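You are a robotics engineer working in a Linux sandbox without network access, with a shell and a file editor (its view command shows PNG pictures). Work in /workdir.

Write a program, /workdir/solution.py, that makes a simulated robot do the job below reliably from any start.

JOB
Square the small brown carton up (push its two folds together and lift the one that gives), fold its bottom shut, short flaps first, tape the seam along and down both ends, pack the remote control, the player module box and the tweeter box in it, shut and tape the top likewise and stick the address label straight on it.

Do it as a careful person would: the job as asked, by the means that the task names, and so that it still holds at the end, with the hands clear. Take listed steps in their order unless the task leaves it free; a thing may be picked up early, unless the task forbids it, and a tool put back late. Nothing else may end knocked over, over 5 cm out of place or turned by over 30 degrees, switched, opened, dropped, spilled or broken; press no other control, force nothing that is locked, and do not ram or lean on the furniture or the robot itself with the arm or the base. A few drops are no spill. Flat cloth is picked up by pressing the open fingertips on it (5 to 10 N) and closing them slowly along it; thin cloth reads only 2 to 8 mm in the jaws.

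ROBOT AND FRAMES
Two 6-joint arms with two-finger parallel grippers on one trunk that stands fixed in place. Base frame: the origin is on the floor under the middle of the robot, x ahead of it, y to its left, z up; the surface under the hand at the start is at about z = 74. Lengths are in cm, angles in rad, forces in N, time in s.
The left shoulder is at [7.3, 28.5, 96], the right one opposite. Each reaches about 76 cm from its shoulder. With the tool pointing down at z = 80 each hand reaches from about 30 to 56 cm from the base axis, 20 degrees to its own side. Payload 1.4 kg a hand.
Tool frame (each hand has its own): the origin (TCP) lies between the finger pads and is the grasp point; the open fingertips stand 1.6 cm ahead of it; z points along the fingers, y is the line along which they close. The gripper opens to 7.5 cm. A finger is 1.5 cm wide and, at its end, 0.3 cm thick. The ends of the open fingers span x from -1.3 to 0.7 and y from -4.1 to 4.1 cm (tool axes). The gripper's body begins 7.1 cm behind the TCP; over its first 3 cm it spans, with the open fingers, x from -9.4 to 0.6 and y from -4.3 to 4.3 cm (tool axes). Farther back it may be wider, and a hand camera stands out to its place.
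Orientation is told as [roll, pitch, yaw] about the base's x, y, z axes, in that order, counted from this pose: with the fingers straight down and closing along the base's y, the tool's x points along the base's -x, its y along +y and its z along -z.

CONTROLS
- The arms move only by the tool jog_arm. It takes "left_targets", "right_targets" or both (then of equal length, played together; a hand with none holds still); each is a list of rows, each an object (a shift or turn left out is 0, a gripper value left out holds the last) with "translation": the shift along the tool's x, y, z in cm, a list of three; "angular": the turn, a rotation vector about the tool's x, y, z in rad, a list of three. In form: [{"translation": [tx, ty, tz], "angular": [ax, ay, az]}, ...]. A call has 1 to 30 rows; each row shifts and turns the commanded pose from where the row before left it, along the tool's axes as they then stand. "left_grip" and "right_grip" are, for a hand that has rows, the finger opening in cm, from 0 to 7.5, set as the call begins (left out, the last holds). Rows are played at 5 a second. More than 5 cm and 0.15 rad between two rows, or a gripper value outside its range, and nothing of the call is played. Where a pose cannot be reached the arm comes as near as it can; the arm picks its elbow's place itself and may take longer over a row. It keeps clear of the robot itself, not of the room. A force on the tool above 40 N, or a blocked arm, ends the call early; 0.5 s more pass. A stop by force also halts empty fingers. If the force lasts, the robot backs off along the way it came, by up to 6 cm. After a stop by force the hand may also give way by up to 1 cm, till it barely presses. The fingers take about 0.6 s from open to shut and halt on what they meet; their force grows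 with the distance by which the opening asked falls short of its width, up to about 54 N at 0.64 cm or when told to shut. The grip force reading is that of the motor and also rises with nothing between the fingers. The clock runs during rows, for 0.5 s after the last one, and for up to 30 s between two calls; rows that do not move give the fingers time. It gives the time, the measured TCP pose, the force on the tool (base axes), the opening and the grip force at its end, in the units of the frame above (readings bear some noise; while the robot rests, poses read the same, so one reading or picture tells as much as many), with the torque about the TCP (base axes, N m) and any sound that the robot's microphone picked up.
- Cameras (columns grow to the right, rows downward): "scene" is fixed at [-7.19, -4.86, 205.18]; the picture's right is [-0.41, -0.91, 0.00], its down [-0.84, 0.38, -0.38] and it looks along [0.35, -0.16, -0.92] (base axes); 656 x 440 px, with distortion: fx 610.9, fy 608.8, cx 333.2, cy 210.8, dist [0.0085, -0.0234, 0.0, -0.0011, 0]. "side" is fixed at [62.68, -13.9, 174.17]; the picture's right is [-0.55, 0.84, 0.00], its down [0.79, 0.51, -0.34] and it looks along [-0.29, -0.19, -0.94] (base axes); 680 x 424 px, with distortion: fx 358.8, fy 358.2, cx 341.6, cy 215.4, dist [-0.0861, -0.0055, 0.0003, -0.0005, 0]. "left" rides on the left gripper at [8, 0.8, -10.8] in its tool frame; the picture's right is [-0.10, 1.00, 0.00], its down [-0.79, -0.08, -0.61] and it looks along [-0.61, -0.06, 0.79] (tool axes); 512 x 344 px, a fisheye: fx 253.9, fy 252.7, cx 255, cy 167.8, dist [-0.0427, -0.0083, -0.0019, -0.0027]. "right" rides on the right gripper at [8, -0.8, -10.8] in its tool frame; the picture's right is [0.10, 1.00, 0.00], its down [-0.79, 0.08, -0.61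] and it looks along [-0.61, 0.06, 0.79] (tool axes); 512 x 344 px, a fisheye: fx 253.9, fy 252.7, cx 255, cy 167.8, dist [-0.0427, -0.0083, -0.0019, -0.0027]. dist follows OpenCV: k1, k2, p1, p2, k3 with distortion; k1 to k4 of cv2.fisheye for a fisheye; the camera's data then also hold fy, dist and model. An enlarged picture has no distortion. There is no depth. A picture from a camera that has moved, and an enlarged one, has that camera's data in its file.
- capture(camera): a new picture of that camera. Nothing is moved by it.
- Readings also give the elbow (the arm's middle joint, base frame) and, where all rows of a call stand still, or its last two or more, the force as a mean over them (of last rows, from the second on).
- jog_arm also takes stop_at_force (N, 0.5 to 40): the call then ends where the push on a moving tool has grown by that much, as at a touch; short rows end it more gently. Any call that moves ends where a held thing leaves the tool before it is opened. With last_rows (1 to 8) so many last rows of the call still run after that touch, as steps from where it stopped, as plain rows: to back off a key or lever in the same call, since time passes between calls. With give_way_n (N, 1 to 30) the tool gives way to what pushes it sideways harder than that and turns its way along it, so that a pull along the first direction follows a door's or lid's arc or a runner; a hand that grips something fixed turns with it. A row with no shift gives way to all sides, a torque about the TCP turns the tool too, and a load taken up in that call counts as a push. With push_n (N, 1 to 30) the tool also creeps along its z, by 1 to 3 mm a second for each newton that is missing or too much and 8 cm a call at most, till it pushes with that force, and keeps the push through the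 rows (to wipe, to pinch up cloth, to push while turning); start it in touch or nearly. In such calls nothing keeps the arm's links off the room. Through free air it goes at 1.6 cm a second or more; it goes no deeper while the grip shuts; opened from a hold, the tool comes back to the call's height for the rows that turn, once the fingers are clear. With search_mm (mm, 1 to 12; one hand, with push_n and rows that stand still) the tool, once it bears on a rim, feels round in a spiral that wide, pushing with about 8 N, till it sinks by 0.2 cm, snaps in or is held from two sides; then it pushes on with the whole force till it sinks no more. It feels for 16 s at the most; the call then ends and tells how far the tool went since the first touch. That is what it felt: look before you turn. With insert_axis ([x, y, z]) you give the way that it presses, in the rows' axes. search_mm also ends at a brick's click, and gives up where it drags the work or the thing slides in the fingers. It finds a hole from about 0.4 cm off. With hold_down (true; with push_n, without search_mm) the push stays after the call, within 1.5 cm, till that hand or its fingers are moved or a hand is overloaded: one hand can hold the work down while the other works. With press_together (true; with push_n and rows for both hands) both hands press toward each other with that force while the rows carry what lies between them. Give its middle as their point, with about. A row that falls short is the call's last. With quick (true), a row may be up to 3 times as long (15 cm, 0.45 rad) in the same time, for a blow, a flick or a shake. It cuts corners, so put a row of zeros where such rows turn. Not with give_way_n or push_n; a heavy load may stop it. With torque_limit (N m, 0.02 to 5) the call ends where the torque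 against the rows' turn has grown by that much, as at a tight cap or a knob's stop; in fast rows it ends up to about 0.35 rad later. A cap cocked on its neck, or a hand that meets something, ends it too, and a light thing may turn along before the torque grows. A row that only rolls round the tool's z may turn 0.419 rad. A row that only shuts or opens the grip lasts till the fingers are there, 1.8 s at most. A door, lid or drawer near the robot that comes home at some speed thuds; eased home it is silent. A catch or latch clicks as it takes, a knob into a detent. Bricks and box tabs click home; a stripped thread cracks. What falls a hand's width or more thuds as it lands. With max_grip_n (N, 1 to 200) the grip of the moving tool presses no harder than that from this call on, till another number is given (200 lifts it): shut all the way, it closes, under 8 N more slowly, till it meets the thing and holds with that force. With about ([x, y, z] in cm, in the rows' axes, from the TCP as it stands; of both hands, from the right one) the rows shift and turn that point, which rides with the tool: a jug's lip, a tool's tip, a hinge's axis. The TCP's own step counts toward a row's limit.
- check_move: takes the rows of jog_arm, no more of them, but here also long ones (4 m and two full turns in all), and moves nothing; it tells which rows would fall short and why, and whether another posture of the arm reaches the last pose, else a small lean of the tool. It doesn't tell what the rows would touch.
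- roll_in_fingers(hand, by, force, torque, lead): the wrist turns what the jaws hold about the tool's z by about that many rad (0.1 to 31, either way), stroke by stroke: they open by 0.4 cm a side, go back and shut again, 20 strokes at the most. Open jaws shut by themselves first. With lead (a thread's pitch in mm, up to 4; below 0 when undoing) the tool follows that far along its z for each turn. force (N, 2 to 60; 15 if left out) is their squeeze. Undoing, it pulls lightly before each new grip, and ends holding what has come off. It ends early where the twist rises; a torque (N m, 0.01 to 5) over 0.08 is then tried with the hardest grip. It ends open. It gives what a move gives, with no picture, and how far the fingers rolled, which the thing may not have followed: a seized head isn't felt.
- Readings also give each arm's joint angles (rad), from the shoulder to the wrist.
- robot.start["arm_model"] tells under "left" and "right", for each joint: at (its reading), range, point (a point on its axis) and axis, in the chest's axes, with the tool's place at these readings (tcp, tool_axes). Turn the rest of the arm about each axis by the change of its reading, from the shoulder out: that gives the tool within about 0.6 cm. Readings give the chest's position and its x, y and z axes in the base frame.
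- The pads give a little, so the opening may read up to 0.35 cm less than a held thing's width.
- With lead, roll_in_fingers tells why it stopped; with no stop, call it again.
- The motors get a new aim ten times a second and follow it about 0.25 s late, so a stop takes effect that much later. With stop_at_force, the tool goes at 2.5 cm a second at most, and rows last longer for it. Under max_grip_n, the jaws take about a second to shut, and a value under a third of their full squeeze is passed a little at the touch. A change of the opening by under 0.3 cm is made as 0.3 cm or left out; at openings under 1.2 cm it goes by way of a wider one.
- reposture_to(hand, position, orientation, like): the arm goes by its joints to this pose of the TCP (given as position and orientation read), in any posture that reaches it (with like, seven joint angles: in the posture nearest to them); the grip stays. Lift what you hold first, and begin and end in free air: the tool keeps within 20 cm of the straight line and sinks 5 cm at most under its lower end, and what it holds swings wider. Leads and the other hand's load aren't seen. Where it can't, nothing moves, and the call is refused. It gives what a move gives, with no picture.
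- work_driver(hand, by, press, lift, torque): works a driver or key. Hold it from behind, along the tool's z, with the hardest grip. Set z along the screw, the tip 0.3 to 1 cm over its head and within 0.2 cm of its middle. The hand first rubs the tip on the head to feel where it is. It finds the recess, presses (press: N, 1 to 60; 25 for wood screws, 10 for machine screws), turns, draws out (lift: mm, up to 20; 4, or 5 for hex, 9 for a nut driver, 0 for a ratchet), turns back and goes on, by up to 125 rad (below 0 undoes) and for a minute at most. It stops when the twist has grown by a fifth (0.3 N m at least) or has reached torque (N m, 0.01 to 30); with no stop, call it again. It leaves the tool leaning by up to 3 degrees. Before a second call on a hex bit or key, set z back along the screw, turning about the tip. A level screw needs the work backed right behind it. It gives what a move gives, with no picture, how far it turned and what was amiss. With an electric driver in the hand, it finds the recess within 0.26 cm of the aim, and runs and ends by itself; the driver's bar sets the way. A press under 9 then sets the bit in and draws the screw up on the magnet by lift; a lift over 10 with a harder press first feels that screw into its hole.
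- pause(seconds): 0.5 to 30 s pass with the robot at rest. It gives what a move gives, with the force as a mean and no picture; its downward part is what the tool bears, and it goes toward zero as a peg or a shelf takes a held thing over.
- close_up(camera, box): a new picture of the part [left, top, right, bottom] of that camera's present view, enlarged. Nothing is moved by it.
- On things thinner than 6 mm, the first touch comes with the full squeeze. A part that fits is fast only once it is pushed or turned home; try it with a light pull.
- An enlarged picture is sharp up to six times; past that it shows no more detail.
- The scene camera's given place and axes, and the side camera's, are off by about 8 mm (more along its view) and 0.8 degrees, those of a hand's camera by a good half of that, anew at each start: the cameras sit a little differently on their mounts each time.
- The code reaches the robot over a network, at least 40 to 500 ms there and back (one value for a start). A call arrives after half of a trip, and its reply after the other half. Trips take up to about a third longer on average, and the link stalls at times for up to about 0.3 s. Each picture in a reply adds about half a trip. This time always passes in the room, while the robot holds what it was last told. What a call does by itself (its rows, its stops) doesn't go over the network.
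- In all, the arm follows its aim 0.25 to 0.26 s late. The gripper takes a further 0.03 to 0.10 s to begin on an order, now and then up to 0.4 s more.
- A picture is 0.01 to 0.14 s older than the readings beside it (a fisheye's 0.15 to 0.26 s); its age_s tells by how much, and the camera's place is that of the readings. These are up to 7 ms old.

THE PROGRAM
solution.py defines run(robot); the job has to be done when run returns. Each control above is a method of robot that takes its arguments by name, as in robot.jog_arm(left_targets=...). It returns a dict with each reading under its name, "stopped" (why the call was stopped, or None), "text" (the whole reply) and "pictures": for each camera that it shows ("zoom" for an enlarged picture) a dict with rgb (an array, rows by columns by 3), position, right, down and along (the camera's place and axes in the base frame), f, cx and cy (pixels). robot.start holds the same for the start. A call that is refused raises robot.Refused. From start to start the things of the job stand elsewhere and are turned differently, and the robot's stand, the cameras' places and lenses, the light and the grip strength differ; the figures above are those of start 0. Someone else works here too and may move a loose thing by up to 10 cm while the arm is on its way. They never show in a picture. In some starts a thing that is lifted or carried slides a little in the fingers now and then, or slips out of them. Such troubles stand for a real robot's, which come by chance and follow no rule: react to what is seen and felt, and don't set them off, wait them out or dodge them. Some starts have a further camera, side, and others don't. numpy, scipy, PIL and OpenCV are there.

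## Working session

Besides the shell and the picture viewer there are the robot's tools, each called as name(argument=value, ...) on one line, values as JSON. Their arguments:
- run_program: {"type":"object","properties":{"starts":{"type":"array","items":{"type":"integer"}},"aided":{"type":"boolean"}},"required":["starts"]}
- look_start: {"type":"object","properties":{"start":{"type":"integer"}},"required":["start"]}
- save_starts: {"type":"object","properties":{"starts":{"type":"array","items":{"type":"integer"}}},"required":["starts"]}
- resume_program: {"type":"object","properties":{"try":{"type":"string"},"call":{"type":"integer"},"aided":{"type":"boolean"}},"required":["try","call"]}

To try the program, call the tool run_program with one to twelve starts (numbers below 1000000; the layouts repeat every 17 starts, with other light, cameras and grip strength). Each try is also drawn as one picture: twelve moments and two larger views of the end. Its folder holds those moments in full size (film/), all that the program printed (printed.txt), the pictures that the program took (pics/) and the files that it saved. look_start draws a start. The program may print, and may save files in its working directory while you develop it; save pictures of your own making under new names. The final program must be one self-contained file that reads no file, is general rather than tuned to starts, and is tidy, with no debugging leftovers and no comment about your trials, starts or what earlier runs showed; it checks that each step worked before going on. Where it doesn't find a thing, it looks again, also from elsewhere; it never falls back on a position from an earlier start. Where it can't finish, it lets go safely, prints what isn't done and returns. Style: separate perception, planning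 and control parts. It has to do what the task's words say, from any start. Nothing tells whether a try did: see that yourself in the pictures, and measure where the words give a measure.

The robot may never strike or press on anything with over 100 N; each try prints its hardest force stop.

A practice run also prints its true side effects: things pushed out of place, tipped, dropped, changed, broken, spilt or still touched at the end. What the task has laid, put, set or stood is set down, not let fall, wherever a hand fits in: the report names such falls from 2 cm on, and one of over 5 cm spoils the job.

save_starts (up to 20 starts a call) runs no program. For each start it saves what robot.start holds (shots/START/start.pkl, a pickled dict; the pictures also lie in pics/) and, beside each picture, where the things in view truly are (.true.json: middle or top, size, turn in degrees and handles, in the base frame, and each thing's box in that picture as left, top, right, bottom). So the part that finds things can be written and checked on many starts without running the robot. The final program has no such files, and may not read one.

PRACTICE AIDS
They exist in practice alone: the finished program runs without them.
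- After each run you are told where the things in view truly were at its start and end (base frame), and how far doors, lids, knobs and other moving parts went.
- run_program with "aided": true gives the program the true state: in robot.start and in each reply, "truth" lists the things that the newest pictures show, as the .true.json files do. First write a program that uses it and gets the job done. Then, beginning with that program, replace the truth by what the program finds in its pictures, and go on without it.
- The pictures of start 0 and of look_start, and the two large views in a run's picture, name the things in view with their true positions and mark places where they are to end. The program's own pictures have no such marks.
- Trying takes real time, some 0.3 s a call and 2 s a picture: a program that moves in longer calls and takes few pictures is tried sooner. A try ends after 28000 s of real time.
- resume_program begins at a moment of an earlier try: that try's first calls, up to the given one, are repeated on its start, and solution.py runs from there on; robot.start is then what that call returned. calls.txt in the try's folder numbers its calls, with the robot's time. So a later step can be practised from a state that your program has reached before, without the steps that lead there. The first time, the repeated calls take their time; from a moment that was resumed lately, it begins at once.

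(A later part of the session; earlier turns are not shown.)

```bash
cd /workdir && cat src/g_*.py src/c4_*.py src/c5_*.py
```

```text
# =============================================================================
# The job: finding the things and calibrating the arms
# =============================================================================

def survey(work):
    world, eyes, arms, calibration = work.world, work.eyes, work.arms, work.calibration
    find_table(world, list(eyes.first.values()))
    world.carton = Carton(0, 0, 0, shear=FLAT).placed(world.table @ shift(52, 20))
    work.seek('carton', list(eyes.first.values()), first=True)
    target, pictures = origin(world.carton.foot), []
    for hand in HANDS * 5:
        earlier = np.array([picture.joints[hand] for picture in pictures] + [arms.joints(hand)])

        def novelty(joints):
            return 2 * np.minimum(norm((joints[:, None] - earlier) * [1, 1, 1, 1.5, 1.5, .7]).min(1), 1.5)

        work.travel({hand: work.view(hand, target, 32, novelty)}, {hand: WIDE_OPEN})
        pictures += eyes.take(hand)
    around = work.look_around()
    for hand in HANDS:
        find_mount(calibration, [picture for picture in pictures + around if picture.camera == hand])
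    if not calibrate(world, calibration, eyes.zoom(target, 26) + pictures):
        raise Trouble('the views of the carton do not agree')
    pictures = around + pictures[-4:]
    for picture in pictures:
        picture.place(calibration)
    find_table(world, pictures + list(eyes.first.values()))
    if 'leaflet' in world.places:
        recognise(world, 'leaflet', world.places['leaflet'], around, calibration)
    for name in ('tape gun', 'label', *BERTHS):
        work.seek(name, pictures, first=True)
    world.clutter = find_clutter(world, pictures)


# =============================================================================
# The job: squaring the carton up and turning it
# =============================================================================

FLAP_GRIP, CREASE_GRIP = 20, 30


def pick_up(work, hand, name, plan):
    """Take a thing by a plan, whose stages are returned."""
    arms, places, (size, _) = work.arms, work.world.places, GOODS[name]
    for _ in range(4):
        stages = work.approach(name, plan)
        expected, opening = places[name], arms.opening(hand)
        arms.move(stages['lower'], .5)
        work.glance(name)
        if distance(expected, places[name])[0] < 1.3 and arms.miss(hand)[2] < .8:
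            arms.grip({hand: 0}, 12)
            shape = np.array([[x, 0, size[2] / 2, 2.4] for x in (2 - size[0] / 2, 0, size[0] / 2 - 2)])
            arms.loads[hand] = Load(inverse(arms.aims[hand].pose) @ expected, shape, .8)
            if abs(arms.opening(hand) - size[1]) < .8:
                arms.move(stages['lift'], .5)
            if abs(arms.opening(hand) - size[1]) < .8:
                work.world.held.add(name)
                return stages
            work.release(hand, name, places[name], opening)
        arms.move(stages['ready'])
        work.look(name)
    raise Trouble(f'the {name} cannot be picked up')


def set_aside(work, name, zone, upright=False):
    arms, world = work.arms, work.world
    hand, goal = siding(work.calibration, world, name, zone, upright)
    stages = pick_up(work, hand, name, lambda place: carrying(hand, name, place, goal))
    work.travel({hand: stages['arrive'][hand][0].pose})
    arms.move(stages['set_down'], .4)
    work.release(hand, name, goal, min(arms.opening(hand) + 2, WIDE_OPEN))
    arms.move(stages['leave'])


def make_room(work):
    """Choose where to work, move aside the goods that lie there, and slide the flat carton into reach."""
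    arms, world = work.arms, work.world
    work.spot = work_spot(work.calibration, world)
    goal = squaring_spot(work.calibration, world, work.spot)
    zone = squaring_zone(world.carton, goal) + work_zone(work.spot)
    for _ in range(8):
        crowding = in_the_way(world, zone)
        apart, turned = distance(world.carton.foot, goal)
        if crowding:
            set_aside(work, min(crowding, key=lambda name: norm(origin(world.places[name]) - SHOULDER[LEFT])), zone)
            continue
        if apart < 2.5 and turned < .12:
            return
        halfway = at(origin(blend(world.carton.foot, goal, .6))) @ attitude(world.carton.foot)
        stages = work.approach('carton', lambda carton: dragging(carton, goal), lambda carton: dragging(carton, halfway, [RIGHT]))
        for name in GOODS:
            work.glance(name)
        if not in_the_way(world, zone):
            work.play(stages, press=.4, drag=.4, leave=.6)
            world.carton = world.carton.placed(goal if LEFT in stages['drag'] else halfway)
            work.look('carton')
    raise Trouble('the flat carton does not come to its place')


def square_up(work):
    world = work.world

    def sheared(shear):
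        return replace(world.carton, shear=shear).placed(lower_wall(world.carton) @ shift(WIDTH / 2 * np.cos(shear)))

    for attempt in range(10):
        if abs(world.carton.shear - QUARTER) < .06:
            return
        if world.carton.shear < .3:
            stages = work.approach('carton', partial(squeezing, higher=(0, .12, -.12)[attempt % 3]))
            work.play(stages, lower=.5, pinch=.25, squeeze=.5)
            if attempt:
                work.play(stages, strain=.5)
            work.play(stages, lift=.25, leave=.4)
            work.judge(sheared(.5), sheared(FLAT))
        else:
            stages = work.approach('carton', bending)
            work.play(stages, lower=.5, push=.35, clear=.8, bend=.35)
            time.sleep(3)
            work.play(stages, leave=.35)
            work.judge(sheared(1.5), world.carton)
    raise Trouble('the carton does not stay square')


def stand_up(work):
    """Turn the lying carton by a quarter, its near mouth going up, onto the work spot."""
    arms, world = work.arms, work.world
    for _ in range(3):
        stages = work.approach('carton', lambda carton: raising(carton, work.spot))
        work.play(stages, reach=.5)
        arms.grip({LEFT: 0}, FLAP_GRIP)
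        work.play(stages, swing=.6)
        arms.grip({LEFT: 1.6})
        work.play(stages, settle=.3, leave=.6)
        if not work.judge(world.carton.rolled().placed(work.spot), world.carton):
            return
    raise Trouble('the carton does not stand up')


def true_up(work):
    """Make the upright tube square again, since handling lets it spring back."""
    arms, world = work.arms, work.world
    for _ in range(3):
        stages = work.approach('carton', lambda carton: truing(carton, work.spot))
        work.play(stages, lower=.6)
        arms.grip(dict.fromkeys(HANDS, 0), FLAP_GRIP)
        work.play(stages, twist=.3)
        arms.grip(dict.fromkeys(HANDS, 3))
        work.play(stages, leave=.7)
        work.judge(replace(world.carton, shear=QUARTER).placed(work.spot), world.carton)
        if abs(world.carton.shear - QUARTER) < .07:
            return
    raise Trouble('the carton does not stand square')


def lay_down(work):
    """Turn the upright carton by a quarter, its near side going up."""
    world, goal = work.world, work.spot @ LAID_DOWN
    for _ in range(3):
        stages = work.approach('carton', lambda carton: tipping(carton, goal))
        work.play(stages, pinch=.3, swing=.5, lower=.3, leave=.4)
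        if not work.judge(world.carton.rolled().placed(goal), world.carton):
            return
    raise Trouble('the carton does not lie down')


# =============================================================================
# The job: shutting and taping
# =============================================================================

def tuck(work):
    """Fold the short flaps in, and the near flap far enough over them to keep them down."""
    arms, world = work.arms, work.world
    short = work.approach('carton', tucking)
    work.play(short, lower=.4)
    arms.push(short['fold'], 4.5)
    work.play(short, ease=.4)
    arms.move({RIGHT: short['leave'][RIGHT]}, .6)
    world.carton = replace(world.carton, shear=QUARTER).folded({LEFT_END: 1.8, RIGHT_END: 1.08})
    work.glance('carton')
    holder = work.plan(holding(world.carton))
    arms.move(holder['ready'], grips={RIGHT: WIDE_OPEN})
    work.play(holder, fold=.35)
    arms.move({LEFT: short['leave'][LEFT]}, .6)
    world.carton = world.carton.folded({LEFT_END: 1.6, RIGHT_END: 1.6})
    near = work.approach('carton', creasing, busy=True)
    work.play(near, reach=.5)
    arms.grip({LEFT: 0}, CREASE_GRIP)
    work.play(near, start=.6)
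    work.play(holder, leave=.6)
    work.play(near, finish=.6, back=.6)
    arms.grip({LEFT: 2.5})
    work.play(near, leave=.6)
    world.carton = world.carton.folded({NEAR: .55, LEFT_END: 1.47, RIGHT_END: 1.47})


def shut(work):
    """Fold the long flaps flat. The left hand stays on them; its way off is returned."""
    arms, world = work.arms, work.world
    far = work.approach('carton', closing_far)
    work.play(far, touch=.4)
    arms.push(far['fold'], 5)
    arms.move({LEFT: far['leave'][LEFT]})
    world.carton = world.carton.folded({FAR: QUARTER})
    lid = work.approach('carton', pressing, busy=True)
    work.play(lid, lower=.5)
    arms.push(lid['fold'], 4.5)
    work.play(lid, press=.5)
    arms.move({RIGHT: far['leave'][RIGHT]}, .7)
    world.carton = world.carton.folded({NEAR: QUARTER, LEFT_END: QUARTER, RIGHT_END: QUARTER})
    work.glance('carton')
    return lid['leave']


# =============================================================================
# Perception: taking pictures, and what is known of the room
# =============================================================================

GAZE = unit(vec(-.41, 0, .91))


class Eyes:
    def __init__(self, robot, arms, calibration):
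        self.robot, self.arms, self.calibration = robot, arms, calibration
        self.first = {camera: self._picture(camera, data) for camera, data in robot.start['pictures'].items()}
        self.fixed = [camera for camera in self.first if camera not in HANDS]

    def take(self, *cameras):
        time.sleep(.25)
        return [self._picture(camera, self.robot.capture(camera=camera)['pictures'][camera]) for camera in cameras]

    def zoom(self, point, radius):
        """Enlarged pictures of what the fixed cameras see around a point."""
        pictures = []
        for camera in self.fixed:
            whole = self.first[camera]
            half = radius * whole.focal / norm(point - origin(whole.pose))
            box = np.clip(whole.project(point) + [-half, half], 0, whole.valid.shape[::-1]).astype(int)
            if np.min(box[1] - box[0]) >= 20:
                pictures.append(self._picture(camera, self.robot.close_up(camera=camera, box=box.ravel().tolist())['pictures']['zoom']))
        return pictures

    def watch(self, point, radius):
        """Pictures of a point from the hands' cameras that face it, and from the fixed ones."""
        facing = [hand for hand in HANDS if unit(apply(inverse(self.arms.pose(hand)), point) - Calibration.LENS) @ GAZE > .55]
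        return self.take(*facing) + self.zoom(point, radius)

    def _picture(self, camera, data):
        loads = {hand: self.arms.load_balls(hand) for hand in HANDS}
        return Picture(camera, data, self.arms.readings, self.calibration, loads)


class World:
    """Where the things were last seen, and which of them are in a hand."""

    def __init__(self):
        self.table = self.depth = self.carton = None
        self.places, self.held, self.clutter = {}, set(), Boxes()

    def place(self, name):
        return self.carton.foot if name == 'carton' else self.places[name]

    def walls(self):
        return Boxes(self.table @ at([[-10, 0, 50], [0, self.depth + 10, 50]]), [[20, 400, 200], [400, 20, 200]])

    def inset(self, points):
        """How far points are from the table's edges, negative beyond them."""
        along, deep, _ = np.moveaxis(apply(inverse(self.table), points), -1, 0)
        return np.minimum(along, np.minimum(deep, self.depth - deep))

    def obstacles(self, *without):
        boxes = self.walls() + self.clutter
        if self.carton and 'carton' not in without:
            boxes += self.carton.boxes()
        for name, place in self.places.items():
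            if name not in without and name not in self.held:
                boxes += bulk(name, place)
        return boxes


# =============================================================================
# Perception: recognising the things
# =============================================================================

def gun_shape(pose):
    """The red parts of the gun: its hub and its handle."""
    hub = Boxes(pose @ at(HUB) @ turn(Z, np.arange(6) * np.pi / 6), [[2 * HUB_RADIUS, 1.93, .1]] * 6)
    return hub + Boxes(pose @ shift(-8.95, HANDLE_Y, -.55), [12.9, 2.1, 2.8])


# For each thing: its pattern, its colour, and its boxes of that colour as a function of its place.
LOOKS = {'leaflet': (LEAFLET_PATTERN, 'white', lambda foot: standing(foot @ turn(X, -LEAFLET_LEAN), LEAFLET)),
         'tape gun': (GUN_PATTERN, 'red', lambda foot: gun_shape(foot @ GUN_LYING)),
         'label': (LABEL_PATTERN, 'white', lambda foot: standing(foot @ shift(z=LABEL_Z), LABEL)),
         **{name: (goods_pattern(name), colour, partial(standing, size=size)) for name, (size, colour) in GOODS.items()}}
ALL_YAWS = np.arange(48) * np.pi / 24


def find_table(world, pictures):
    """Find the table with the walls along it, and roughly the leaflet that stands at its back."""
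    world.table, world.depth = Overview(pictures).table()
    along, deep, _ = np.moveaxis(apply(inverse(world.table), MAP), -1, 0)
    place, score = Overview(pictures).match(LEAFLET_PATTERN, heading(world.table) + span(-.25, .25, .05),
                                            (deep > 25) & (deep < 56) & (along > 20))
    if score > .15:
        world.places['leaflet'] = on_table(*place)
        world.table, world.depth = Overview(pictures, bulk('leaflet', world.places['leaflet'])).table()


def find_clutter(world, pictures):
    """Boxes over whatever else lies on the table."""
    obstacles = world.obstacles()
    odd = (Overview(pictures, obstacles).evidence('brown', 1) < -.4) & (world.inset(MAP) > 4) & ((obstacles + TRUNK).gap(MAP) > 8)
    cells = [(MAP[rows, columns][0, 0], MAP[rows, columns][-1, -1])
             for rows, columns in ndimage.find_objects(ndimage.label(ndimage.binary_opening(odd, np.ones((2, 2))))[0])]
    return Boxes([at((low + high) / 2 + 2 * Z) for low, high in cells], [high - low + [2, 2, 4] for low, high in cells])


def search(world, name, pictures):
    """Where on the table a thing is likeliest, or None."""
    obstacles = world.obstacles(name)
    free = (world.inset(MAP) > 1) & (obstacles.gap(MAP + Z) > 1)
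    if name != 'carton':
        pattern, yaws = LOOKS[name][0], ALL_YAWS
    elif world.carton.shear < .2:
        pattern, yaws = FLAT_PATTERN, heading(world.table) + span(-1.2, 1.2, .05)
    else:
        height = round(world.carton.height)
        pattern = [('card', height, patch(LENGTH, WIDTH), 1), ('card', height, rim(LENGTH + 8, WIDTH + 12), -.5)]
        yaws = world.carton.yaw + span(-.4, .4, .2)
    place, score = Overview(pictures, obstacles).match(pattern, yaws, free)
    return on_table(*place) if score > .2 else None


def recognise(world, name, guess, pictures, calibration, doubt=1.3):
    """Fit a thing's outline near a guessed place, and note where it is. Tells whether it was there."""
    if name == 'carton':
        carton, estimate = fit_carton(world, world.carton.placed(guess), pictures, calibration, doubt)
        if estimate.support > .4:
            world.carton = carton
        return estimate.support > .4
    _, colour, shape = LOOKS[name]
    estimate = fit(Model(lambda *place: shape(on_table(*place)), colour), pictures,
                   Estimate.guess(calibration, planar(guess), [doubt, doubt, doubt / 9]), world.obstacles(name))
    if estimate.support > .35:
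        world.places[name] = on_table(*estimate.values)
    return estimate.support > .35


def fit_carton(world, carton, pictures, calibration, doubt=1.3):
    """The carton as the pictures show it, near what is expected, and the estimate of its place, shear and flaps."""
    def varied(x, y, yaw, shear, *flaps):
        return replace(carton, x=x, y=y, yaw=yaw, shear=shear, flaps=flaps)

    flat = carton.shear < .1
    doubts = [doubt, doubt, doubt / 14, .005 if flat else .02 if max(carton.flaps) > 1.4 else .1]
    doubts += [.003 if flat else .015 + .12 * abs(np.sin(2 * angle)) for angle in carton.flaps]
    prior = Estimate.guess(calibration, [*planar(carton.foot), carton.shear, *carton.flaps], doubts)
    estimate = fit(Model(lambda *values: varied(*values).boxes(), 'card', 0 if flat else .3), pictures, prior, world.obstacles('carton'))
    return varied(*estimate.values), estimate


def calibrate(world, calibration, pictures):
    """Learn the errors of arms and cameras from many views of the flat carton. Tells whether enough of them agree."""
    model = Model(lambda x, y, yaw: Carton(x, y, yaw, shear=FLAT).boxes(), 'card')
    obstacles, agreeing = world.obstacles('carton'), []
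    prior = estimate = Estimate.guess(calibration, planar(world.carton.foot), [2, 2, .1])
    for picture in pictures:
        better = fit(model, [picture], estimate, obstacles)
        if better.support > .4:
            estimate = better
            agreeing.append(picture)
    if any(sum(picture.camera == hand for picture in agreeing) < .7 * sum(picture.camera == hand for picture in pictures) for hand in HANDS):
        return False
    estimate = fit(model, agreeing, prior, obstacles, estimate.mean)
    calibration.errors, calibration.certainty = estimate.mean[:ERRORS], leading(estimate.certainty, ERRORS)
    world.carton = Carton(*estimate.values, shear=FLAT)
    return True


def fit_held(shape, colour, tool, held, doubt, pictures, calibration, obstacles):
    """The pose of a thing in the tool's frame, which may have slid from what is expected, or None if it is not seen."""
    estimate = fit(Model(lambda *slip: shape(tool @ twist(np.array(slip)) @ held), colour), pictures,
                   Estimate.guess(calibration, np.zeros(6), doubt), obstacles)
    return twist(estimate.values) @ held if estimate.support > .35 else None
```

```bash
cd /workdir && cat src/c1_*.py src/c3_*.py; cat dev/harness.py dev/dry.sh dev/logs.sh dev/ed.py
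```

```text
# =============================================================================
# Perception: cameras and their calibration
# =============================================================================

class Calibration:
    """What has been learnt of the errors of the joint readings and of the cameras' places.

    An arm's own errors are followed by the shift and turn of its camera; a fixed camera has only those.
    """
    ARM_DOUBT = [.007, .006, .007, .07, .04, .045, .4, .3, .3, .25, .004, .004, .32, .32, .32, .006, .006, .006]
    CAMERA_DOUBT = [.8, .8, 1.1, .012, .012, .012]
    DOUBT = np.array(2 * ARM_DOUBT + 2 * CAMERA_DOUBT)
    PART = {LEFT: slice(0, 18), RIGHT: slice(18, 36), 'scene': slice(36, 42), 'side': slice(42, 48)}
    LENS = vec(8, 0, -10.8)

    def __init__(self, errors=None):
        self.errors = np.zeros(len(self.DOUBT)) if errors is None else errors
        self.certainty = np.diag(self.DOUBT ** -2)
        self.table_colours = {}

    def arm(self, hand):
        return Arm(hand, self.errors[self.PART[hand]])

    def camera_pose(self, picture):
        errors = self.errors[self.PART[picture.camera]]
        if picture.camera not in HANDS:
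            return at(origin(picture.given)) @ twist(errors) @ attitude(picture.given)
        tool = self.arm(picture.camera).pose(picture.joints[picture.camera])
        return tool @ at(self.LENS) @ twist(errors[-6:]) @ at(-self.LENS) @ picture.given


def read_pose(readings, hand):
    pose = at(readings[hand + '_position'])
    pose[:3, :3] = Rotation.from_euler('xyz', readings[hand + '_orientation']).as_matrix()
    return pose @ posture()


def read_joints(readings, hand):
    return solve_joints(hand, read_pose(readings, hand))[0]


def log_colours(rgb):
    """The warmth, yellowness and lightness of each pixel, as logarithms."""
    red, green, blue = cv2.split(np.log(cv2.GaussianBlur(np.float32(rgb), (0, 0), .8) + 4))
    return cv2.merge([red - blue, green - .7 * blue - .3 * red, (red + green + blue) / 3])


def table_colour(colours):
    """The table is the commonest brown, or the paler of two, since card is a step warmer and yellower."""
    counts = np.histogram2d(*colours[::3, :2].T, (span(.2, .8, .01), span(0, .25, .01)))[0]
    counts = ndimage.gaussian_filter(counts, (2.5, 1))
    warmth, yellowness = peak(counts[:-10, :-6] + .9 * counts[10:, 6:])
    alike = np.all(np.abs(colours[:, :2] - [.205 + warmth / 100, .005 + yellowness / 100]) < [.06, .025], 1)
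    return np.median(colours[alike], 0) if alike.any() else np.float32([.43, .09, 4.6])


def peak(values):
    return np.unravel_index(np.argmax(values), values.shape)


# The least and the greatest warmth, yellowness and lightness, counted from the table's.
COLOURS = {'table': ((-.14, -.045, -1), (.1, .03, .7)),
           'card': ((-.03, .03, -1.3), (.26, .13, .8)),
           'brown': ((-.14, -.045, -1.3), (.26, .13, .8)),
           'tape': ((.24, .04, -1.3), (1.5, .5, 1)),
           'white': ((-.52, -.15, .3), (-.22, -.02, 2)),
           'dark': ((-.7, -.2, -2), (-.28, -.04, .1)),
           'grey': ((-.58, -.18, -1), (-.25, -.04, .45)),
           'green': ((-.9, .08, -1.5), (-.15, .9, .8)),
           'blue': ((-2.5, -.7, -1.5), (-.85, -.15, .5)),
           'red': ((.03, -.7, -1.2), (1.8, -.14, .8))}
# How much colder card looks the deeper it is in the shade.
SHADE = np.float32([.08, .035, 0])


def likeness(colours, kind):
    """From 0 to 1: how well colours fit a kind."""
    low, high = np.float32(COLOURS[kind])
    if kind == 'card':
        colours = colours - SHADE * np.minimum(colours[..., 2:], 0)
    return np.clip((np.minimum(colours - low, high - colours) / np.float32([.08, .03, .2])).min(-1) + .5, 0, 1)


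class Picture:
    """A picture with its camera, and with the state that the arms were in."""

    def __init__(self, camera, data, readings, calibration, loads=None):
        self.camera = camera
        self.rgb = data['rgb']
        self.focal = np.array([data['f'], data.get('fy', data['f'])])
        self.centre = np.array([data['cx'], data['cy']])
        self.fisheye = data.get('model') == 'fisheye'
        self.distortion = np.array(data.get('dist', np.zeros(5)))
        self.joints = {hand: read_joints(readings, hand) for hand in HANDS}
        self.openings = {hand: readings[hand + '_grip_width'] for hand in HANDS}
        self.loads = dict(loads or {})
        self.given = at(data['position'])
        self.given[:3, :3] = Rotation.from_matrix(np.transpose([data['right'], data['down'], data['along']])).as_matrix()
        if camera in HANDS:
            self.given = inverse(read_pose(readings, camera)) @ self.given
        self.valid = self._lit_area()
        self.place(calibration)
        self.colours = log_colours(self.rgb)
        if camera not in calibration.table_colours:
            calibration.table_colours[camera] = table_colour(self.colours[self.valid > 0])
        self.colours -= calibration.table_colours[camera]

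    def place(self, calibration, shake=np.zeros(6)):
        self.pose = calibration.camera_pose(self) @ twist(shake)
        balls = np.concatenate([calibration.arm(hand).balls(self.joints[hand], self.openings[hand], self.loads.get(hand))
                                + [0, 0, 0, .3 if hand == self.camera else .9] for hand in HANDS])
        self.balls = balls[norm(balls[:, :3] - origin(self.pose)) > balls[:, 3] + 2]

    def _lit_area(self):
        """The pixels that are not in the black rim of a fisheye."""
        valid = np.zeros(self.rgb.shape[:2], np.uint8)
        lit = cv2.blur(self.rgb.max(2), (5, 5)) > (16 if self.fisheye else -1)
        if lit.any():
            cv2.fillConvexPoly(valid, cv2.convexHull(cv2.findNonZero(lit.astype(np.uint8))), 1)
        return cv2.erode(valid, np.ones((11, 11)), borderValue=0)

    def project(self, points):
        x, y, z = np.moveaxis((points - origin(self.pose)) @ self.pose[:3, :3], -1, 0)
        k = self.distortion
        if self.fisheye:
            radius = np.sqrt(x * x + y * y) + 1e-9
            angle = np.arctan2(radius, z)
            square = np.minimum(angle * angle, 2)
            scale = angle * (1 + square * (k[0] + square * (k[1] + square * (k[2] + square * k[3])))) / radius
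            plane = x * scale, y * scale
        else:
            x, y = x / np.maximum(z, 1e-3), y / np.maximum(z, 1e-3)
            square = np.minimum(x * x + y * y, 2.5)
            scale = 1 + square * (k[0] + square * (k[1] + square * k[4])) + np.clip(2 * (k[2] * y + k[3] * x), -.1, .1)
            plane = x * scale + k[3] * square, y * scale + k[2] * square
        return np.stack(plane, -1) * self.focal + self.centre

    def shows(self, points, obstacles=Boxes()):
        """Which points are in the picture and not hidden by the robot or the obstacles."""
        shown = pick(self.valid, self.project(points)) > 0
        eye, points = origin(self.pose), points[shown]
        centres, radii = np.float32(self.balls[:, :3] - eye), np.float32(self.balls[:, 3])
        along = np.float32(unit(points - eye)) @ centres.T
        behind_arm = (along > np.sqrt(norm(centres) ** 2 - radii ** 2)) & (along < np.float32(norm(points - eye))[:, None])
        shown[shown] = ~behind_arm.any(1) & ~(obstacles + TRUNK).hide(eye, points)
        return shown


def pick(image, pixels):
    """The nearest pixels' values; outside the image, those of its border."""
    columns = np.clip(pixels[..., 0] + .5, 0, image.shape[1] - 1).astype(np.int32)
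    return image[np.clip(pixels[..., 1] + .5, 0, image.shape[0] - 1).astype(np.int32), columns]


# =============================================================================
# Perception: fitting the outline of a thing to pictures
# =============================================================================

ERRORS = len(Calibration.DOUBT)
HAND_SHAKE, FIXED_SHAKE = np.array([.12] * 3 + [.004] * 3), np.array([.08] * 3 + [.0003] * 3)
EDGE_NOISE = 2.5
COLOUR_STEP = np.float32([.12, .03, .16])


@dataclass
class Model:
    """A thing's boxes as a function of some values, and its colour."""
    boxes: callable
    colour: str
    inner_edges: float = 0.


@dataclass
class Estimate:
    """The calibration's errors followed by a thing's values, with their joint certainty.

    The support is the share of the outline in view that was found in the pictures.
    """
    mean: np.ndarray
    certainty: np.ndarray
    support: float = 0.
    edges: int = 0

    @staticmethod
    def guess(calibration, values, doubt):
        return Estimate(np.r_[calibration.errors, values],
                        block_diag(calibration.certainty, np.diag(np.asarray(doubt, float) ** -2)))

    @property
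    def values(self):
        return self.mean[ERRORS:]

    @property
    def doubt(self):
        return np.sqrt(np.diag(np.linalg.inv(self.certainty)))[ERRORS:]


def leading(certainty, count):
    """The certainty of the first values alone."""
    return np.linalg.inv(np.linalg.inv(certainty)[:count, :count])


def contours(boxes, eye):
    """Points on the edges that bound the boxes as seen from the eye: their box, their place in it, the way out."""
    found = []
    for number, (size, seen_from) in enumerate(zip(boxes.sizes, apply(inverse(boxes.poses), eye))):
        for axis in np.flatnonzero(size > 1.5):
            along, one, two = np.roll(np.eye(3), -axis, 0)
            count = int(size[axis] ** .8 * 1.4)
            for faces in product((one, -one), (two, -two)):
                corner = sum(faces) * size / 2
                if ((seen_from - corner) @ faces[0] > 0) != ((seen_from - corner) @ faces[1] > 0):
                    out = (seen_from - corner) @ one * two - (seen_from - corner) @ two * one
                    found += [(number, corner + along * size[axis] * ((step + .5) / count - .5), out * (out @ sum(faces)), along)
                              for step in range(count)]
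    numbers, places, outward, along = map(np.array, zip(*found))
    return numbers, places, rotate(boxes.poses[numbers], unit(outward)), rotate(boxes.poses[numbers], along)


class Outline:
    """Points of a thing's outline in a picture, each with the likeliest edges on a line across it."""

    def __init__(self, picture, model, boxes, obstacles):
        self.picture, self.colour = picture, model.colour
        eye = origin(picture.pose)
        numbers, places, outward, along = contours(boxes, eye)
        points = apply(boxes.poses[numbers], places)
        outer = ~boxes.hide(eye, eye + 3 * (points + .04 * outward - eye)) & ~boxes.hide(eye, eye + 3 * (points + .7 * outward - eye))
        weights = np.where(outer, 1., model.inner_edges)
        used = (weights > 0) & picture.shows(points + .04 * outward + .05 * unit(eye - points), obstacles + boxes)
        self.numbers, self.places, self.outer, self.weights = numbers[used], places[used], outer[used], weights[used]
        self.pixels = picture.project(points[used])
        self.normals = unit(picture.project((points + .1 * along)[used]) - self.pixels)[:, ::-1] * [1, -1]
        self.normals *= np.sign((self.normals * (picture.project((points + .1 * outward)[used]) - self.pixels)).sum(1))[:, None]

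    def offsets(self, cameras, poses):
        """How far out, in pixels, the points come to lie for other poses of the camera or of the boxes."""
        points = apply((self.picture.pose @ inverse(cameras))[..., None, :, :], apply(poses[..., self.numbers, :, :], self.places))
        return ((self.picture.project(points) - self.pixels) * self.normals).sum(-1)

    def edges(self, reach):
        """The offsets and the strengths of the three best edges within reach of each point."""
        lines = self.pixels[:, None] + np.arange(-reach - 4, reach + 5)[:, None] * self.normals[:, None]
        aside = self.normals[:, None, ::-1] * [2, -2]
        colours = sum(cv2.remap(self.picture.colours, np.float32(lines + side * aside), None, cv2.INTER_LINEAR)
                      for side in (-1, 0, 1)) / 3
        step = norm((colours[:, 2:-4] - colours[:, 4:-2]) / COLOUR_STEP)
        before, step, after = step[:, :-2], step[:, 1:-1], step[:, 2:]
        alike = likeness((colours[:, :-2] + colours[:, 1:-1] + colours[:, 2:]) / 3, self.colour)
        strengths = (alike[:, :-6] * (1 - np.where(self.outer, .85, 0)[:, None] * alike[:, 6:]) * step ** 2 / (step ** 2 + .3)
                     * (step > np.maximum(before, after)) * pick(self.picture.valid, lines[:, 4:-4]))
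        offsets = np.arange(-reach, reach + 1) + np.clip((after - before) / (4 * step - 2 * before - 2 * after + 1e-9), -.5, .5)
        best = np.argsort(-strengths, 1)[:, :3]
        return np.take_along_axis(offsets, best, 1), np.take_along_axis(strengths, best, 1) * self.weights[:, None]


def align(slopes, offsets, strengths, centre, certainty, blur):
    """The change of the unknowns that best lays the points on their edges, its certainty, and each point's support."""
    def nearest(changes, width, some=slice(None)):
        misses = offsets[some] - (changes @ slopes[some].T)[..., None]
        supports = strengths[some] * np.exp(-np.float32(misses / width) ** 2 / 2)
        best = supports.argmax(-1)[..., None]
        return np.take_along_axis(misses, best, -1)[..., 0], np.take_along_axis(supports, best, -1)[..., 0]

    def merit(changes, width, skip=1):
        strain = ((changes - centre) @ certainty * (changes - centre)).sum(1)
        return nearest(changes, width, slice(None, None, skip))[1].sum(1) * skip - .5 * strain

    changes = np.zeros((1, len(centre)))
    if blur > 3:
        spread = np.linalg.cholesky(np.linalg.inv(certainty))
        _, effects, ways = np.linalg.svd(slopes @ spread, full_matrices=False)
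        ways = ways[effects > effects[0] / 7] @ spread.T
        trials = centre + 1.2 * np.random.default_rng(0).normal(size=(1500, len(ways))) @ ways
        changes = np.vstack([changes, trials[np.argsort(-merit(trials, blur, len(slopes) // 200 + 1))[:10]]])
    for width in np.geomspace(blur, 1.5, 7):
        misses, supports = nearest(changes, width)
        weighted = np.swapaxes(slopes * supports[..., None], 1, 2) / EDGE_NOISE ** 2
        gained = certainty + weighted @ slopes
        pull = weighted @ misses[..., None] + ((centre - changes) @ certainty)[..., None]
        changes = changes + np.linalg.solve(gained, pull)[..., 0]
    best = np.argmax(merit(changes, 2.))
    return changes[best], gained[best], nearest(changes[best], 2.)[1]


def fit(model, pictures, prior, obstacles=Boxes(), start=None):
    """Improve an estimate by pictures. Without a start that is close already, search as far as its doubt goes."""
    known = len(prior.mean)
    shakes = np.concatenate([HAND_SHAKE if picture.camera in HANDS else FIXED_SHAKE for picture in pictures])
    centre, certainty = np.r_[prior.mean, 0 * shakes], block_diag(prior.certainty, np.diag(shakes ** -2))
    unknowns = np.r_[prior.mean if start is None else start, 0 * shakes]
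    for sweep in range(3):
        values, nudge = unknowns[ERRORS:known], 1e-4
        boxes = model.boxes(*values)
        nudged = np.array([model.boxes(*other).poses for other in values + nudge * np.eye(len(values))])
        found, blur = [], 2.5
        for number, picture in enumerate(pictures):
            shake = known + 6 * number + np.arange(6)
            picture.place(Calibration(unknowns[:ERRORS]), unknowns[shake])
            outline = Outline(picture, model, boxes, obstacles)
            if len(outline.pixels) < 5:
                continue
            columns = np.r_[Calibration.PART[picture.camera], shake]
            cameras = np.array([Calibration(other[:ERRORS]).camera_pose(picture) @ twist(other[shake])
                                for other in unknowns + nudge * np.eye(len(unknowns))[columns]])
            slopes = np.zeros((len(outline.pixels), len(unknowns)))
            slopes[:, columns] = outline.offsets(cameras, boxes.poses).T / nudge
            slopes[:, ERRORS:known] = outline.offsets(picture.pose, nudged).T / nudge
            reach = 7
            if sweep == 0 and start is None:
                doubt = np.sqrt((slopes @ np.linalg.inv(certainty) * slopes).sum(1).mean())
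                reach, blur = int(np.clip(3.5 * doubt, 7, 70)), max(blur, min(doubt / 3, 6))
            found.append((slopes, *outline.edges(reach), outline.outer))
        if not found:
            return replace(prior, support=0., edges=0)
        slopes, offsets, strengths, outer = map(np.concatenate, zip(*found))
        change, gained, supports = align(slopes, offsets, strengths, centre - unknowns, certainty, blur)
        unknowns = unknowns + change
    return Estimate(unknowns[:known], leading(gained, known), supports[outer].sum() / (outer.sum() + 3), outer.sum())


def find_mount(calibration, pictures):
    """Learn how a hand's camera sits from where its pictures show the tips of the open fingers."""
    picture, hand = pictures[0], pictures[0].camera
    tips = vec(.68, [-3.9, 3.9], 1.6)

    def expected(errors):
        trial = Calibration(errors)
        tool = trial.arm(hand).pose(picture.joints[hand])
        return picture.project(apply(picture.pose @ inverse(trial.camera_pose(picture)) @ tool, tips))

    red = cv2.GaussianBlur(np.percentile([picture.rgb[..., 0] for picture in pictures], 70, axis=0), (0, 0), .7)
    pixels, seen = expected(calibration.errors), []
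    for column, row in pixels.astype(int):
        window = red[row - 25:row + 45, column - 30:column + 30]
        parts = ndimage.label(window < (np.percentile(window[-10:], 20) + np.median(window[:30])) / 2)[0]
        rows, columns = np.nonzero(parts == np.argmax(np.bincount(parts[-1], minlength=2)[1:]) + 1)
        if len(rows) < 100 or rows[0] == 0:
            return
        seen.append([column - 30 + columns[rows < rows[0] + 2].mean(), row - 25.5 + rows[0]])
    slopes = np.array([(expected(errors) - pixels).ravel() for errors in calibration.errors + 1e-4 * np.eye(ERRORS)]) / 1e-4
    calibration.certainty = calibration.certainty + slopes @ slopes.T
    calibration.errors = calibration.errors + np.linalg.solve(calibration.certainty, slopes @ (seen - pixels).ravel())
"""dev wrapper: logging, truth, checkpoints"""
import sys,pickle,time,os,traceback,builtins; sys.dont_write_bytecode=True
import sol; from sol import *
np.set_printoptions(precision=1,suppress=True,linewidth=250)
D=np.radians; DEG=np.degrees
class G: tube_n=-99; n=0; truth={}; fresh={}; work=None; step=''; clock=0; keep=True; out=None; verbose=False
def log(*a):
    s=' '.join(f'{x:.2f}' if isinstance(x,(float,np.floating)) else str(x) for x in a)
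    s=' '.join(s.replace('[ ','[').replace('[ ','[').replace(' ]',']').replace('. ',' ').replace('.]',']').split())
    builtins.print(f'{G.n} {s}',file=G.out or open('log.txt','a'))
def walls():
    F=G.fresh
    if 'C right wall' in F and 'C left wall' in F: G.truth.update(F); G.tube_n=G.n
class Proxy:
    def __init__(s,robot): s.r=robot; s.start=robot.start; s.Refused=robot.Refused; s.note(robot.start)
    def __getstate__(s): return {'r':None}
    def note(s,r):
        G.clock=r.get('clock',G.clock)
        if r.get('truth'): G.fresh={t['name'].replace('small brown carton','C').strip():t for t in r.get('truth',[])}; G.truth.update({k:t for k,t in G.fresh.items() if k not in('C right wall','C left wall')}); walls()
    def call(s,name,k):
        G.n+=1; r=getattr(s.r,name)(**k); s.note(r)
        extra=[l for l in r.get('text','').splitlines() if l.strip() and not l.startswith(('clock','left_','right_','chest','left joints','right joints','truth','truly','head pan'))]
        if extra and name not in('capture','close_up'): log('TEXT',' / '.join(extra)[:200])
        if name=='jog_arm':
            a=G.work.arms; pickle.dump((G.n,G.step,dict(a.commands),dict(a.aims),{k:v for k,v in r.items() if k not in('pictures','text','truth')},list(a.loads),[h for h in HANDS if h+'_targets' in k]),open('hist.pkl','ab')); pickle.dump((G.n,G.fresh),open('truth.pkl','ab'))
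        return r
    def jog_arm(s,**k): return s.call('jog_arm',k)
    def capture(s,**k): return s.call('capture',k)
    def close_up(s,**k): return s.call('close_up',k)
    def check_move(s,**k): return s.call('check_move',k)
_pic=Eyes._picture
def _picture(self,camera,data):
    p=_pic(self,camera,data); p.n=G.n
    if G.keep:
        d=dict(data); d['rgb']=cv2.imencode('.png',data['rgb'])[1]
        pickle.dump(dict(n=G.n,step=G.step,camera=camera,data=d,readings={k:v for k,v in self.arms.readings.items() if k not in('pictures','text','truth')},loads=p.loads,truth=dict(G.truth),fresh=list(G.fresh)),open('obs.pkl','ab'))
    return p
Eyes._picture=_picture
TN={'tape gun':('red tape gun',0,2),'label':('address label',90,1),'remote control':('remote control',90,1),'player module box':('player module box',0,1),'tweeter box':('tweeter box',0,.5)}
def angles():
    nm=lambda k:''.join('K' if w=='back' else w[0].upper() if i==0 else w[0] for i,w in enumerate(k.split()[1:3]))
    return ' '.join(f"{nm(k)}{t['now']:.0f}" for k,t in sorted(G.fresh.items()) if 'now' in t and k.startswith('C ') and abs(t['now'])>2.5 and 'back wall' not in k and 'left wall' not in k and not('wall' in k and abs(t['now']-91)<2))
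def tube(T=None):
    T=T or G.truth; c=lambda k:np.array(T['C '+k]['centre'])
    u=unit(c('right wall')-c('left wall')); w=-unit(np.array(T['C right wall']['axis'])); n=unit(np.cross(u,w)); P=at((c('right wall')+c('left wall'))/2); P[:3,:3]=np.column_stack([np.cross(w,n),w,n]); return P
def safe(default):
    def deco(f):
        def g(*a,**k):
            try: return f(*a,**k)
            except Exception as e: log('DEVERR',f.__name__,repr(e)[:60]); return default
        return g
    return deco
@safe(np.zeros(3))
def off(world,name,place=None):
    P=world.place(name) if place is None else place
    if name=='carton' and G.n-G.tube_n<4: T=tube(); c,a,per=origin(T),heading(T),1
    elif name in TN and TN[name][0] in G.truth: t=G.truth[TN[name][0]]; c,a,per=np.array(t['centre']),D(t['yaw']+TN[name][1]),TN[name][2]
    else: return np.zeros(3)
    return np.r_[(origin(P)-c)[:2],DEG(wrap(heading(P)-a,per*np.pi))]
_rec=sol.recognise; _fc=sol.fit_carton
def _recognise(world,name,guess,pictures,cal,doubt=1.3):
    ok=_rec(world,name,guess,pictures,cal,doubt)
    if name!='carton':
        e=off(world,name) if ok else None
        if not ok or norm(e[:2])>.8 or abs(e[2])>5 or G.verbose: log('see',name[:5],e)
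    return ok
def _fit_carton(world,carton,pictures,cal,doubt=1.3):
    c,e=_fc(world,carton,pictures,cal,doubt); o=off(world,'carton',c.foot)
    if G.keep: pickle.dump((G.n,G.step,[getattr(p,'n',0) for p in pictures],carton,doubt,world,cal,c,e.support,o),open('fits.pkl','ab'))
    if e.support<.5 or norm(o[:2])>.6 or abs(o[2])>2.5 or G.verbose: log('fit',''.join(p.camera[:2] for p in pictures),e.support,o,f'sh{DEG(c.shear):.0f}',*([DEG(c.flaps[:4]).round()] if max(c.flaps[:4])>.1 else []))
    return c,e
sol.recognise=_recognise; sol.fit_carton=_fit_carton
@safe(None)
def report(name,hands=HANDS):
    a=G.work.arms; R=attitude(G.work.world.carton.foot)
    if G.tube_n==G.n: T=tube(); s=[origin(T)-TABLE_Z*Z,f'y{DEG(heading(T)):.0f} r{DEG(np.arctan2(-T[2,1],T[2,2])):.0f}']
    else: s=[]
    log(name,*s,angles(),*[x for h in hands for x in (h[0],rotate(inverse(R),apply(a.pose(h),TIP)-apply(a.aims[h].pose,TIP)))])
class Stage(dict): pass
_chosen=sol.chosen; _move=Arms.move
def chosen_(ways,numbers):
    out={}
    for name,st in _chosen(ways,numbers).items():
        out[name]=st
        for aims in st.values():
            for a in aims: a.name=name
    return out
def move_(self,ways,*a,**k):
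    name=getattr(next(iter(ways.values()))[-1],'name','') if 'grips' not in k else 'grip'
    n=max(map(len,ways.values()))
    if G.pushing: name='push%.1f'%norm(list(ways.values())[-1][-1].wrench[:3])
    if n>1 and G.step+'.'+name in G.split:
        for i in range(n-1): _move(self,{h:w[min(i,len(w)-1):][:1] for h,w in ways.items()},*a,**k); report(' .',ways)
        ways={h:w[-1:] for h,w in ways.items()}
    try: return _move(self,ways,*a,**k)
    finally:
        if name and (name in G.show or 'all' in G.show or G.step in G.show): report(name,ways)
        if getattr(G,'abort',0) and not getattr(G,'dry',0) and G.tube_n==G.n and G.step.startswith(('shut','tape')):
            o=off(G.work.world,'carton')
            if norm(o[:2])>5 or abs(o[2])>20: raise RuntimeError('dev abort')
        if name and (name in G.snap or G.step+'.'+name in G.snap): G.work.watch('carton')
sol.chosen=chosen_; Arms.move=move_; G.show=G.snap=G.split=()
_push=Arms.push
def push_(self,ways,force):
    G.pushing=True
    try: return _push(self,ways,force)
    finally: G.pushing=False
Arms.push=push_; G.pushing=False
def mark(name):
    w=G.work; r=w.arms.readings; w.arms.readings={k:v for k,v in r.items() if k!='pictures'}
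    pickle.dump((G.n,w,G.truth),open(f'state_{name}.pkl','wb')); log(f'== {name} t={G.clock:.0f} cpu={time.process_time():.0f}')
def begin(robot,frm=None):
    p=Proxy(robot)
    if frm:
        G.n,w,t=pickle.load(open(f'/workdir/runs/{frm[0]}/state_{frm[1]}.pkl','rb')); G.truth={**t,**G.truth}; w.arms.robot=w.eyes.robot=p
        if getattr(G,'dry',0): robot.T=dict(w.arms.commands); robot.r.update(w.arms.readings); robot.r.pop('truth',0); robot.r['text']=''
    else: w=Work(p)
    G.work=w; G.robot=p; return w
def go(robot,steps,frm=None):
    try:
        w=begin(robot,frm)
        for name,f in steps:
            G.step=name; mark(name); f(w)
        mark('end')
    except Exception as e:
        tb=[f for f in traceback.extract_tb(e.__traceback__) if 'harness' not in f.filename]
        log('FAIL',type(e).__name__,str(e)[:150],' '.join(f'{f.name}:{f.lineno}' for f in tb[-6:]))
        mark('fail')
#!/bin/bash
cd /workdir; python3 dev/build.py && python3 dev/fake.py ${@:-0} 2>&1 | egrep -v "^[0-9]+ (F |fit|see)" | tail -${N:-4} | cut -c1-200
#!/bin/bash
# logs of the latest run (or of run $1), optionally filtered by $2
cd /workdir/runs; r=${1:-$(ls | tail -1 | cut -c1-3)}
for d in ${r}_*; do echo "## $d"; egrep "${2:-.}" $d/log.txt | cut -c1-${W:-170} | tail -${N:-200}; done
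def sub(f,a,b,c=1):
    f=f if '/' in f else __import__('glob').glob('/workdir/src/'+f+'*.py')[0]
    s=open(f).read(); assert a in s,(f,a); open(f,'w').write(s.replace(a,b) if c==0 else s.replace(a,b,c))
def cut(f,a,b,new):
    """replace from a up to (not including) b"""
    f=f if '/' in f else __import__('glob').glob('/workdir/src/'+f+'*.py')[0]
    s=open(f).read(); i=s.index(a); j=s.index(b,i+1) if b else len(s); open(f,'w').write(s[:i]+new+s[j:])
```

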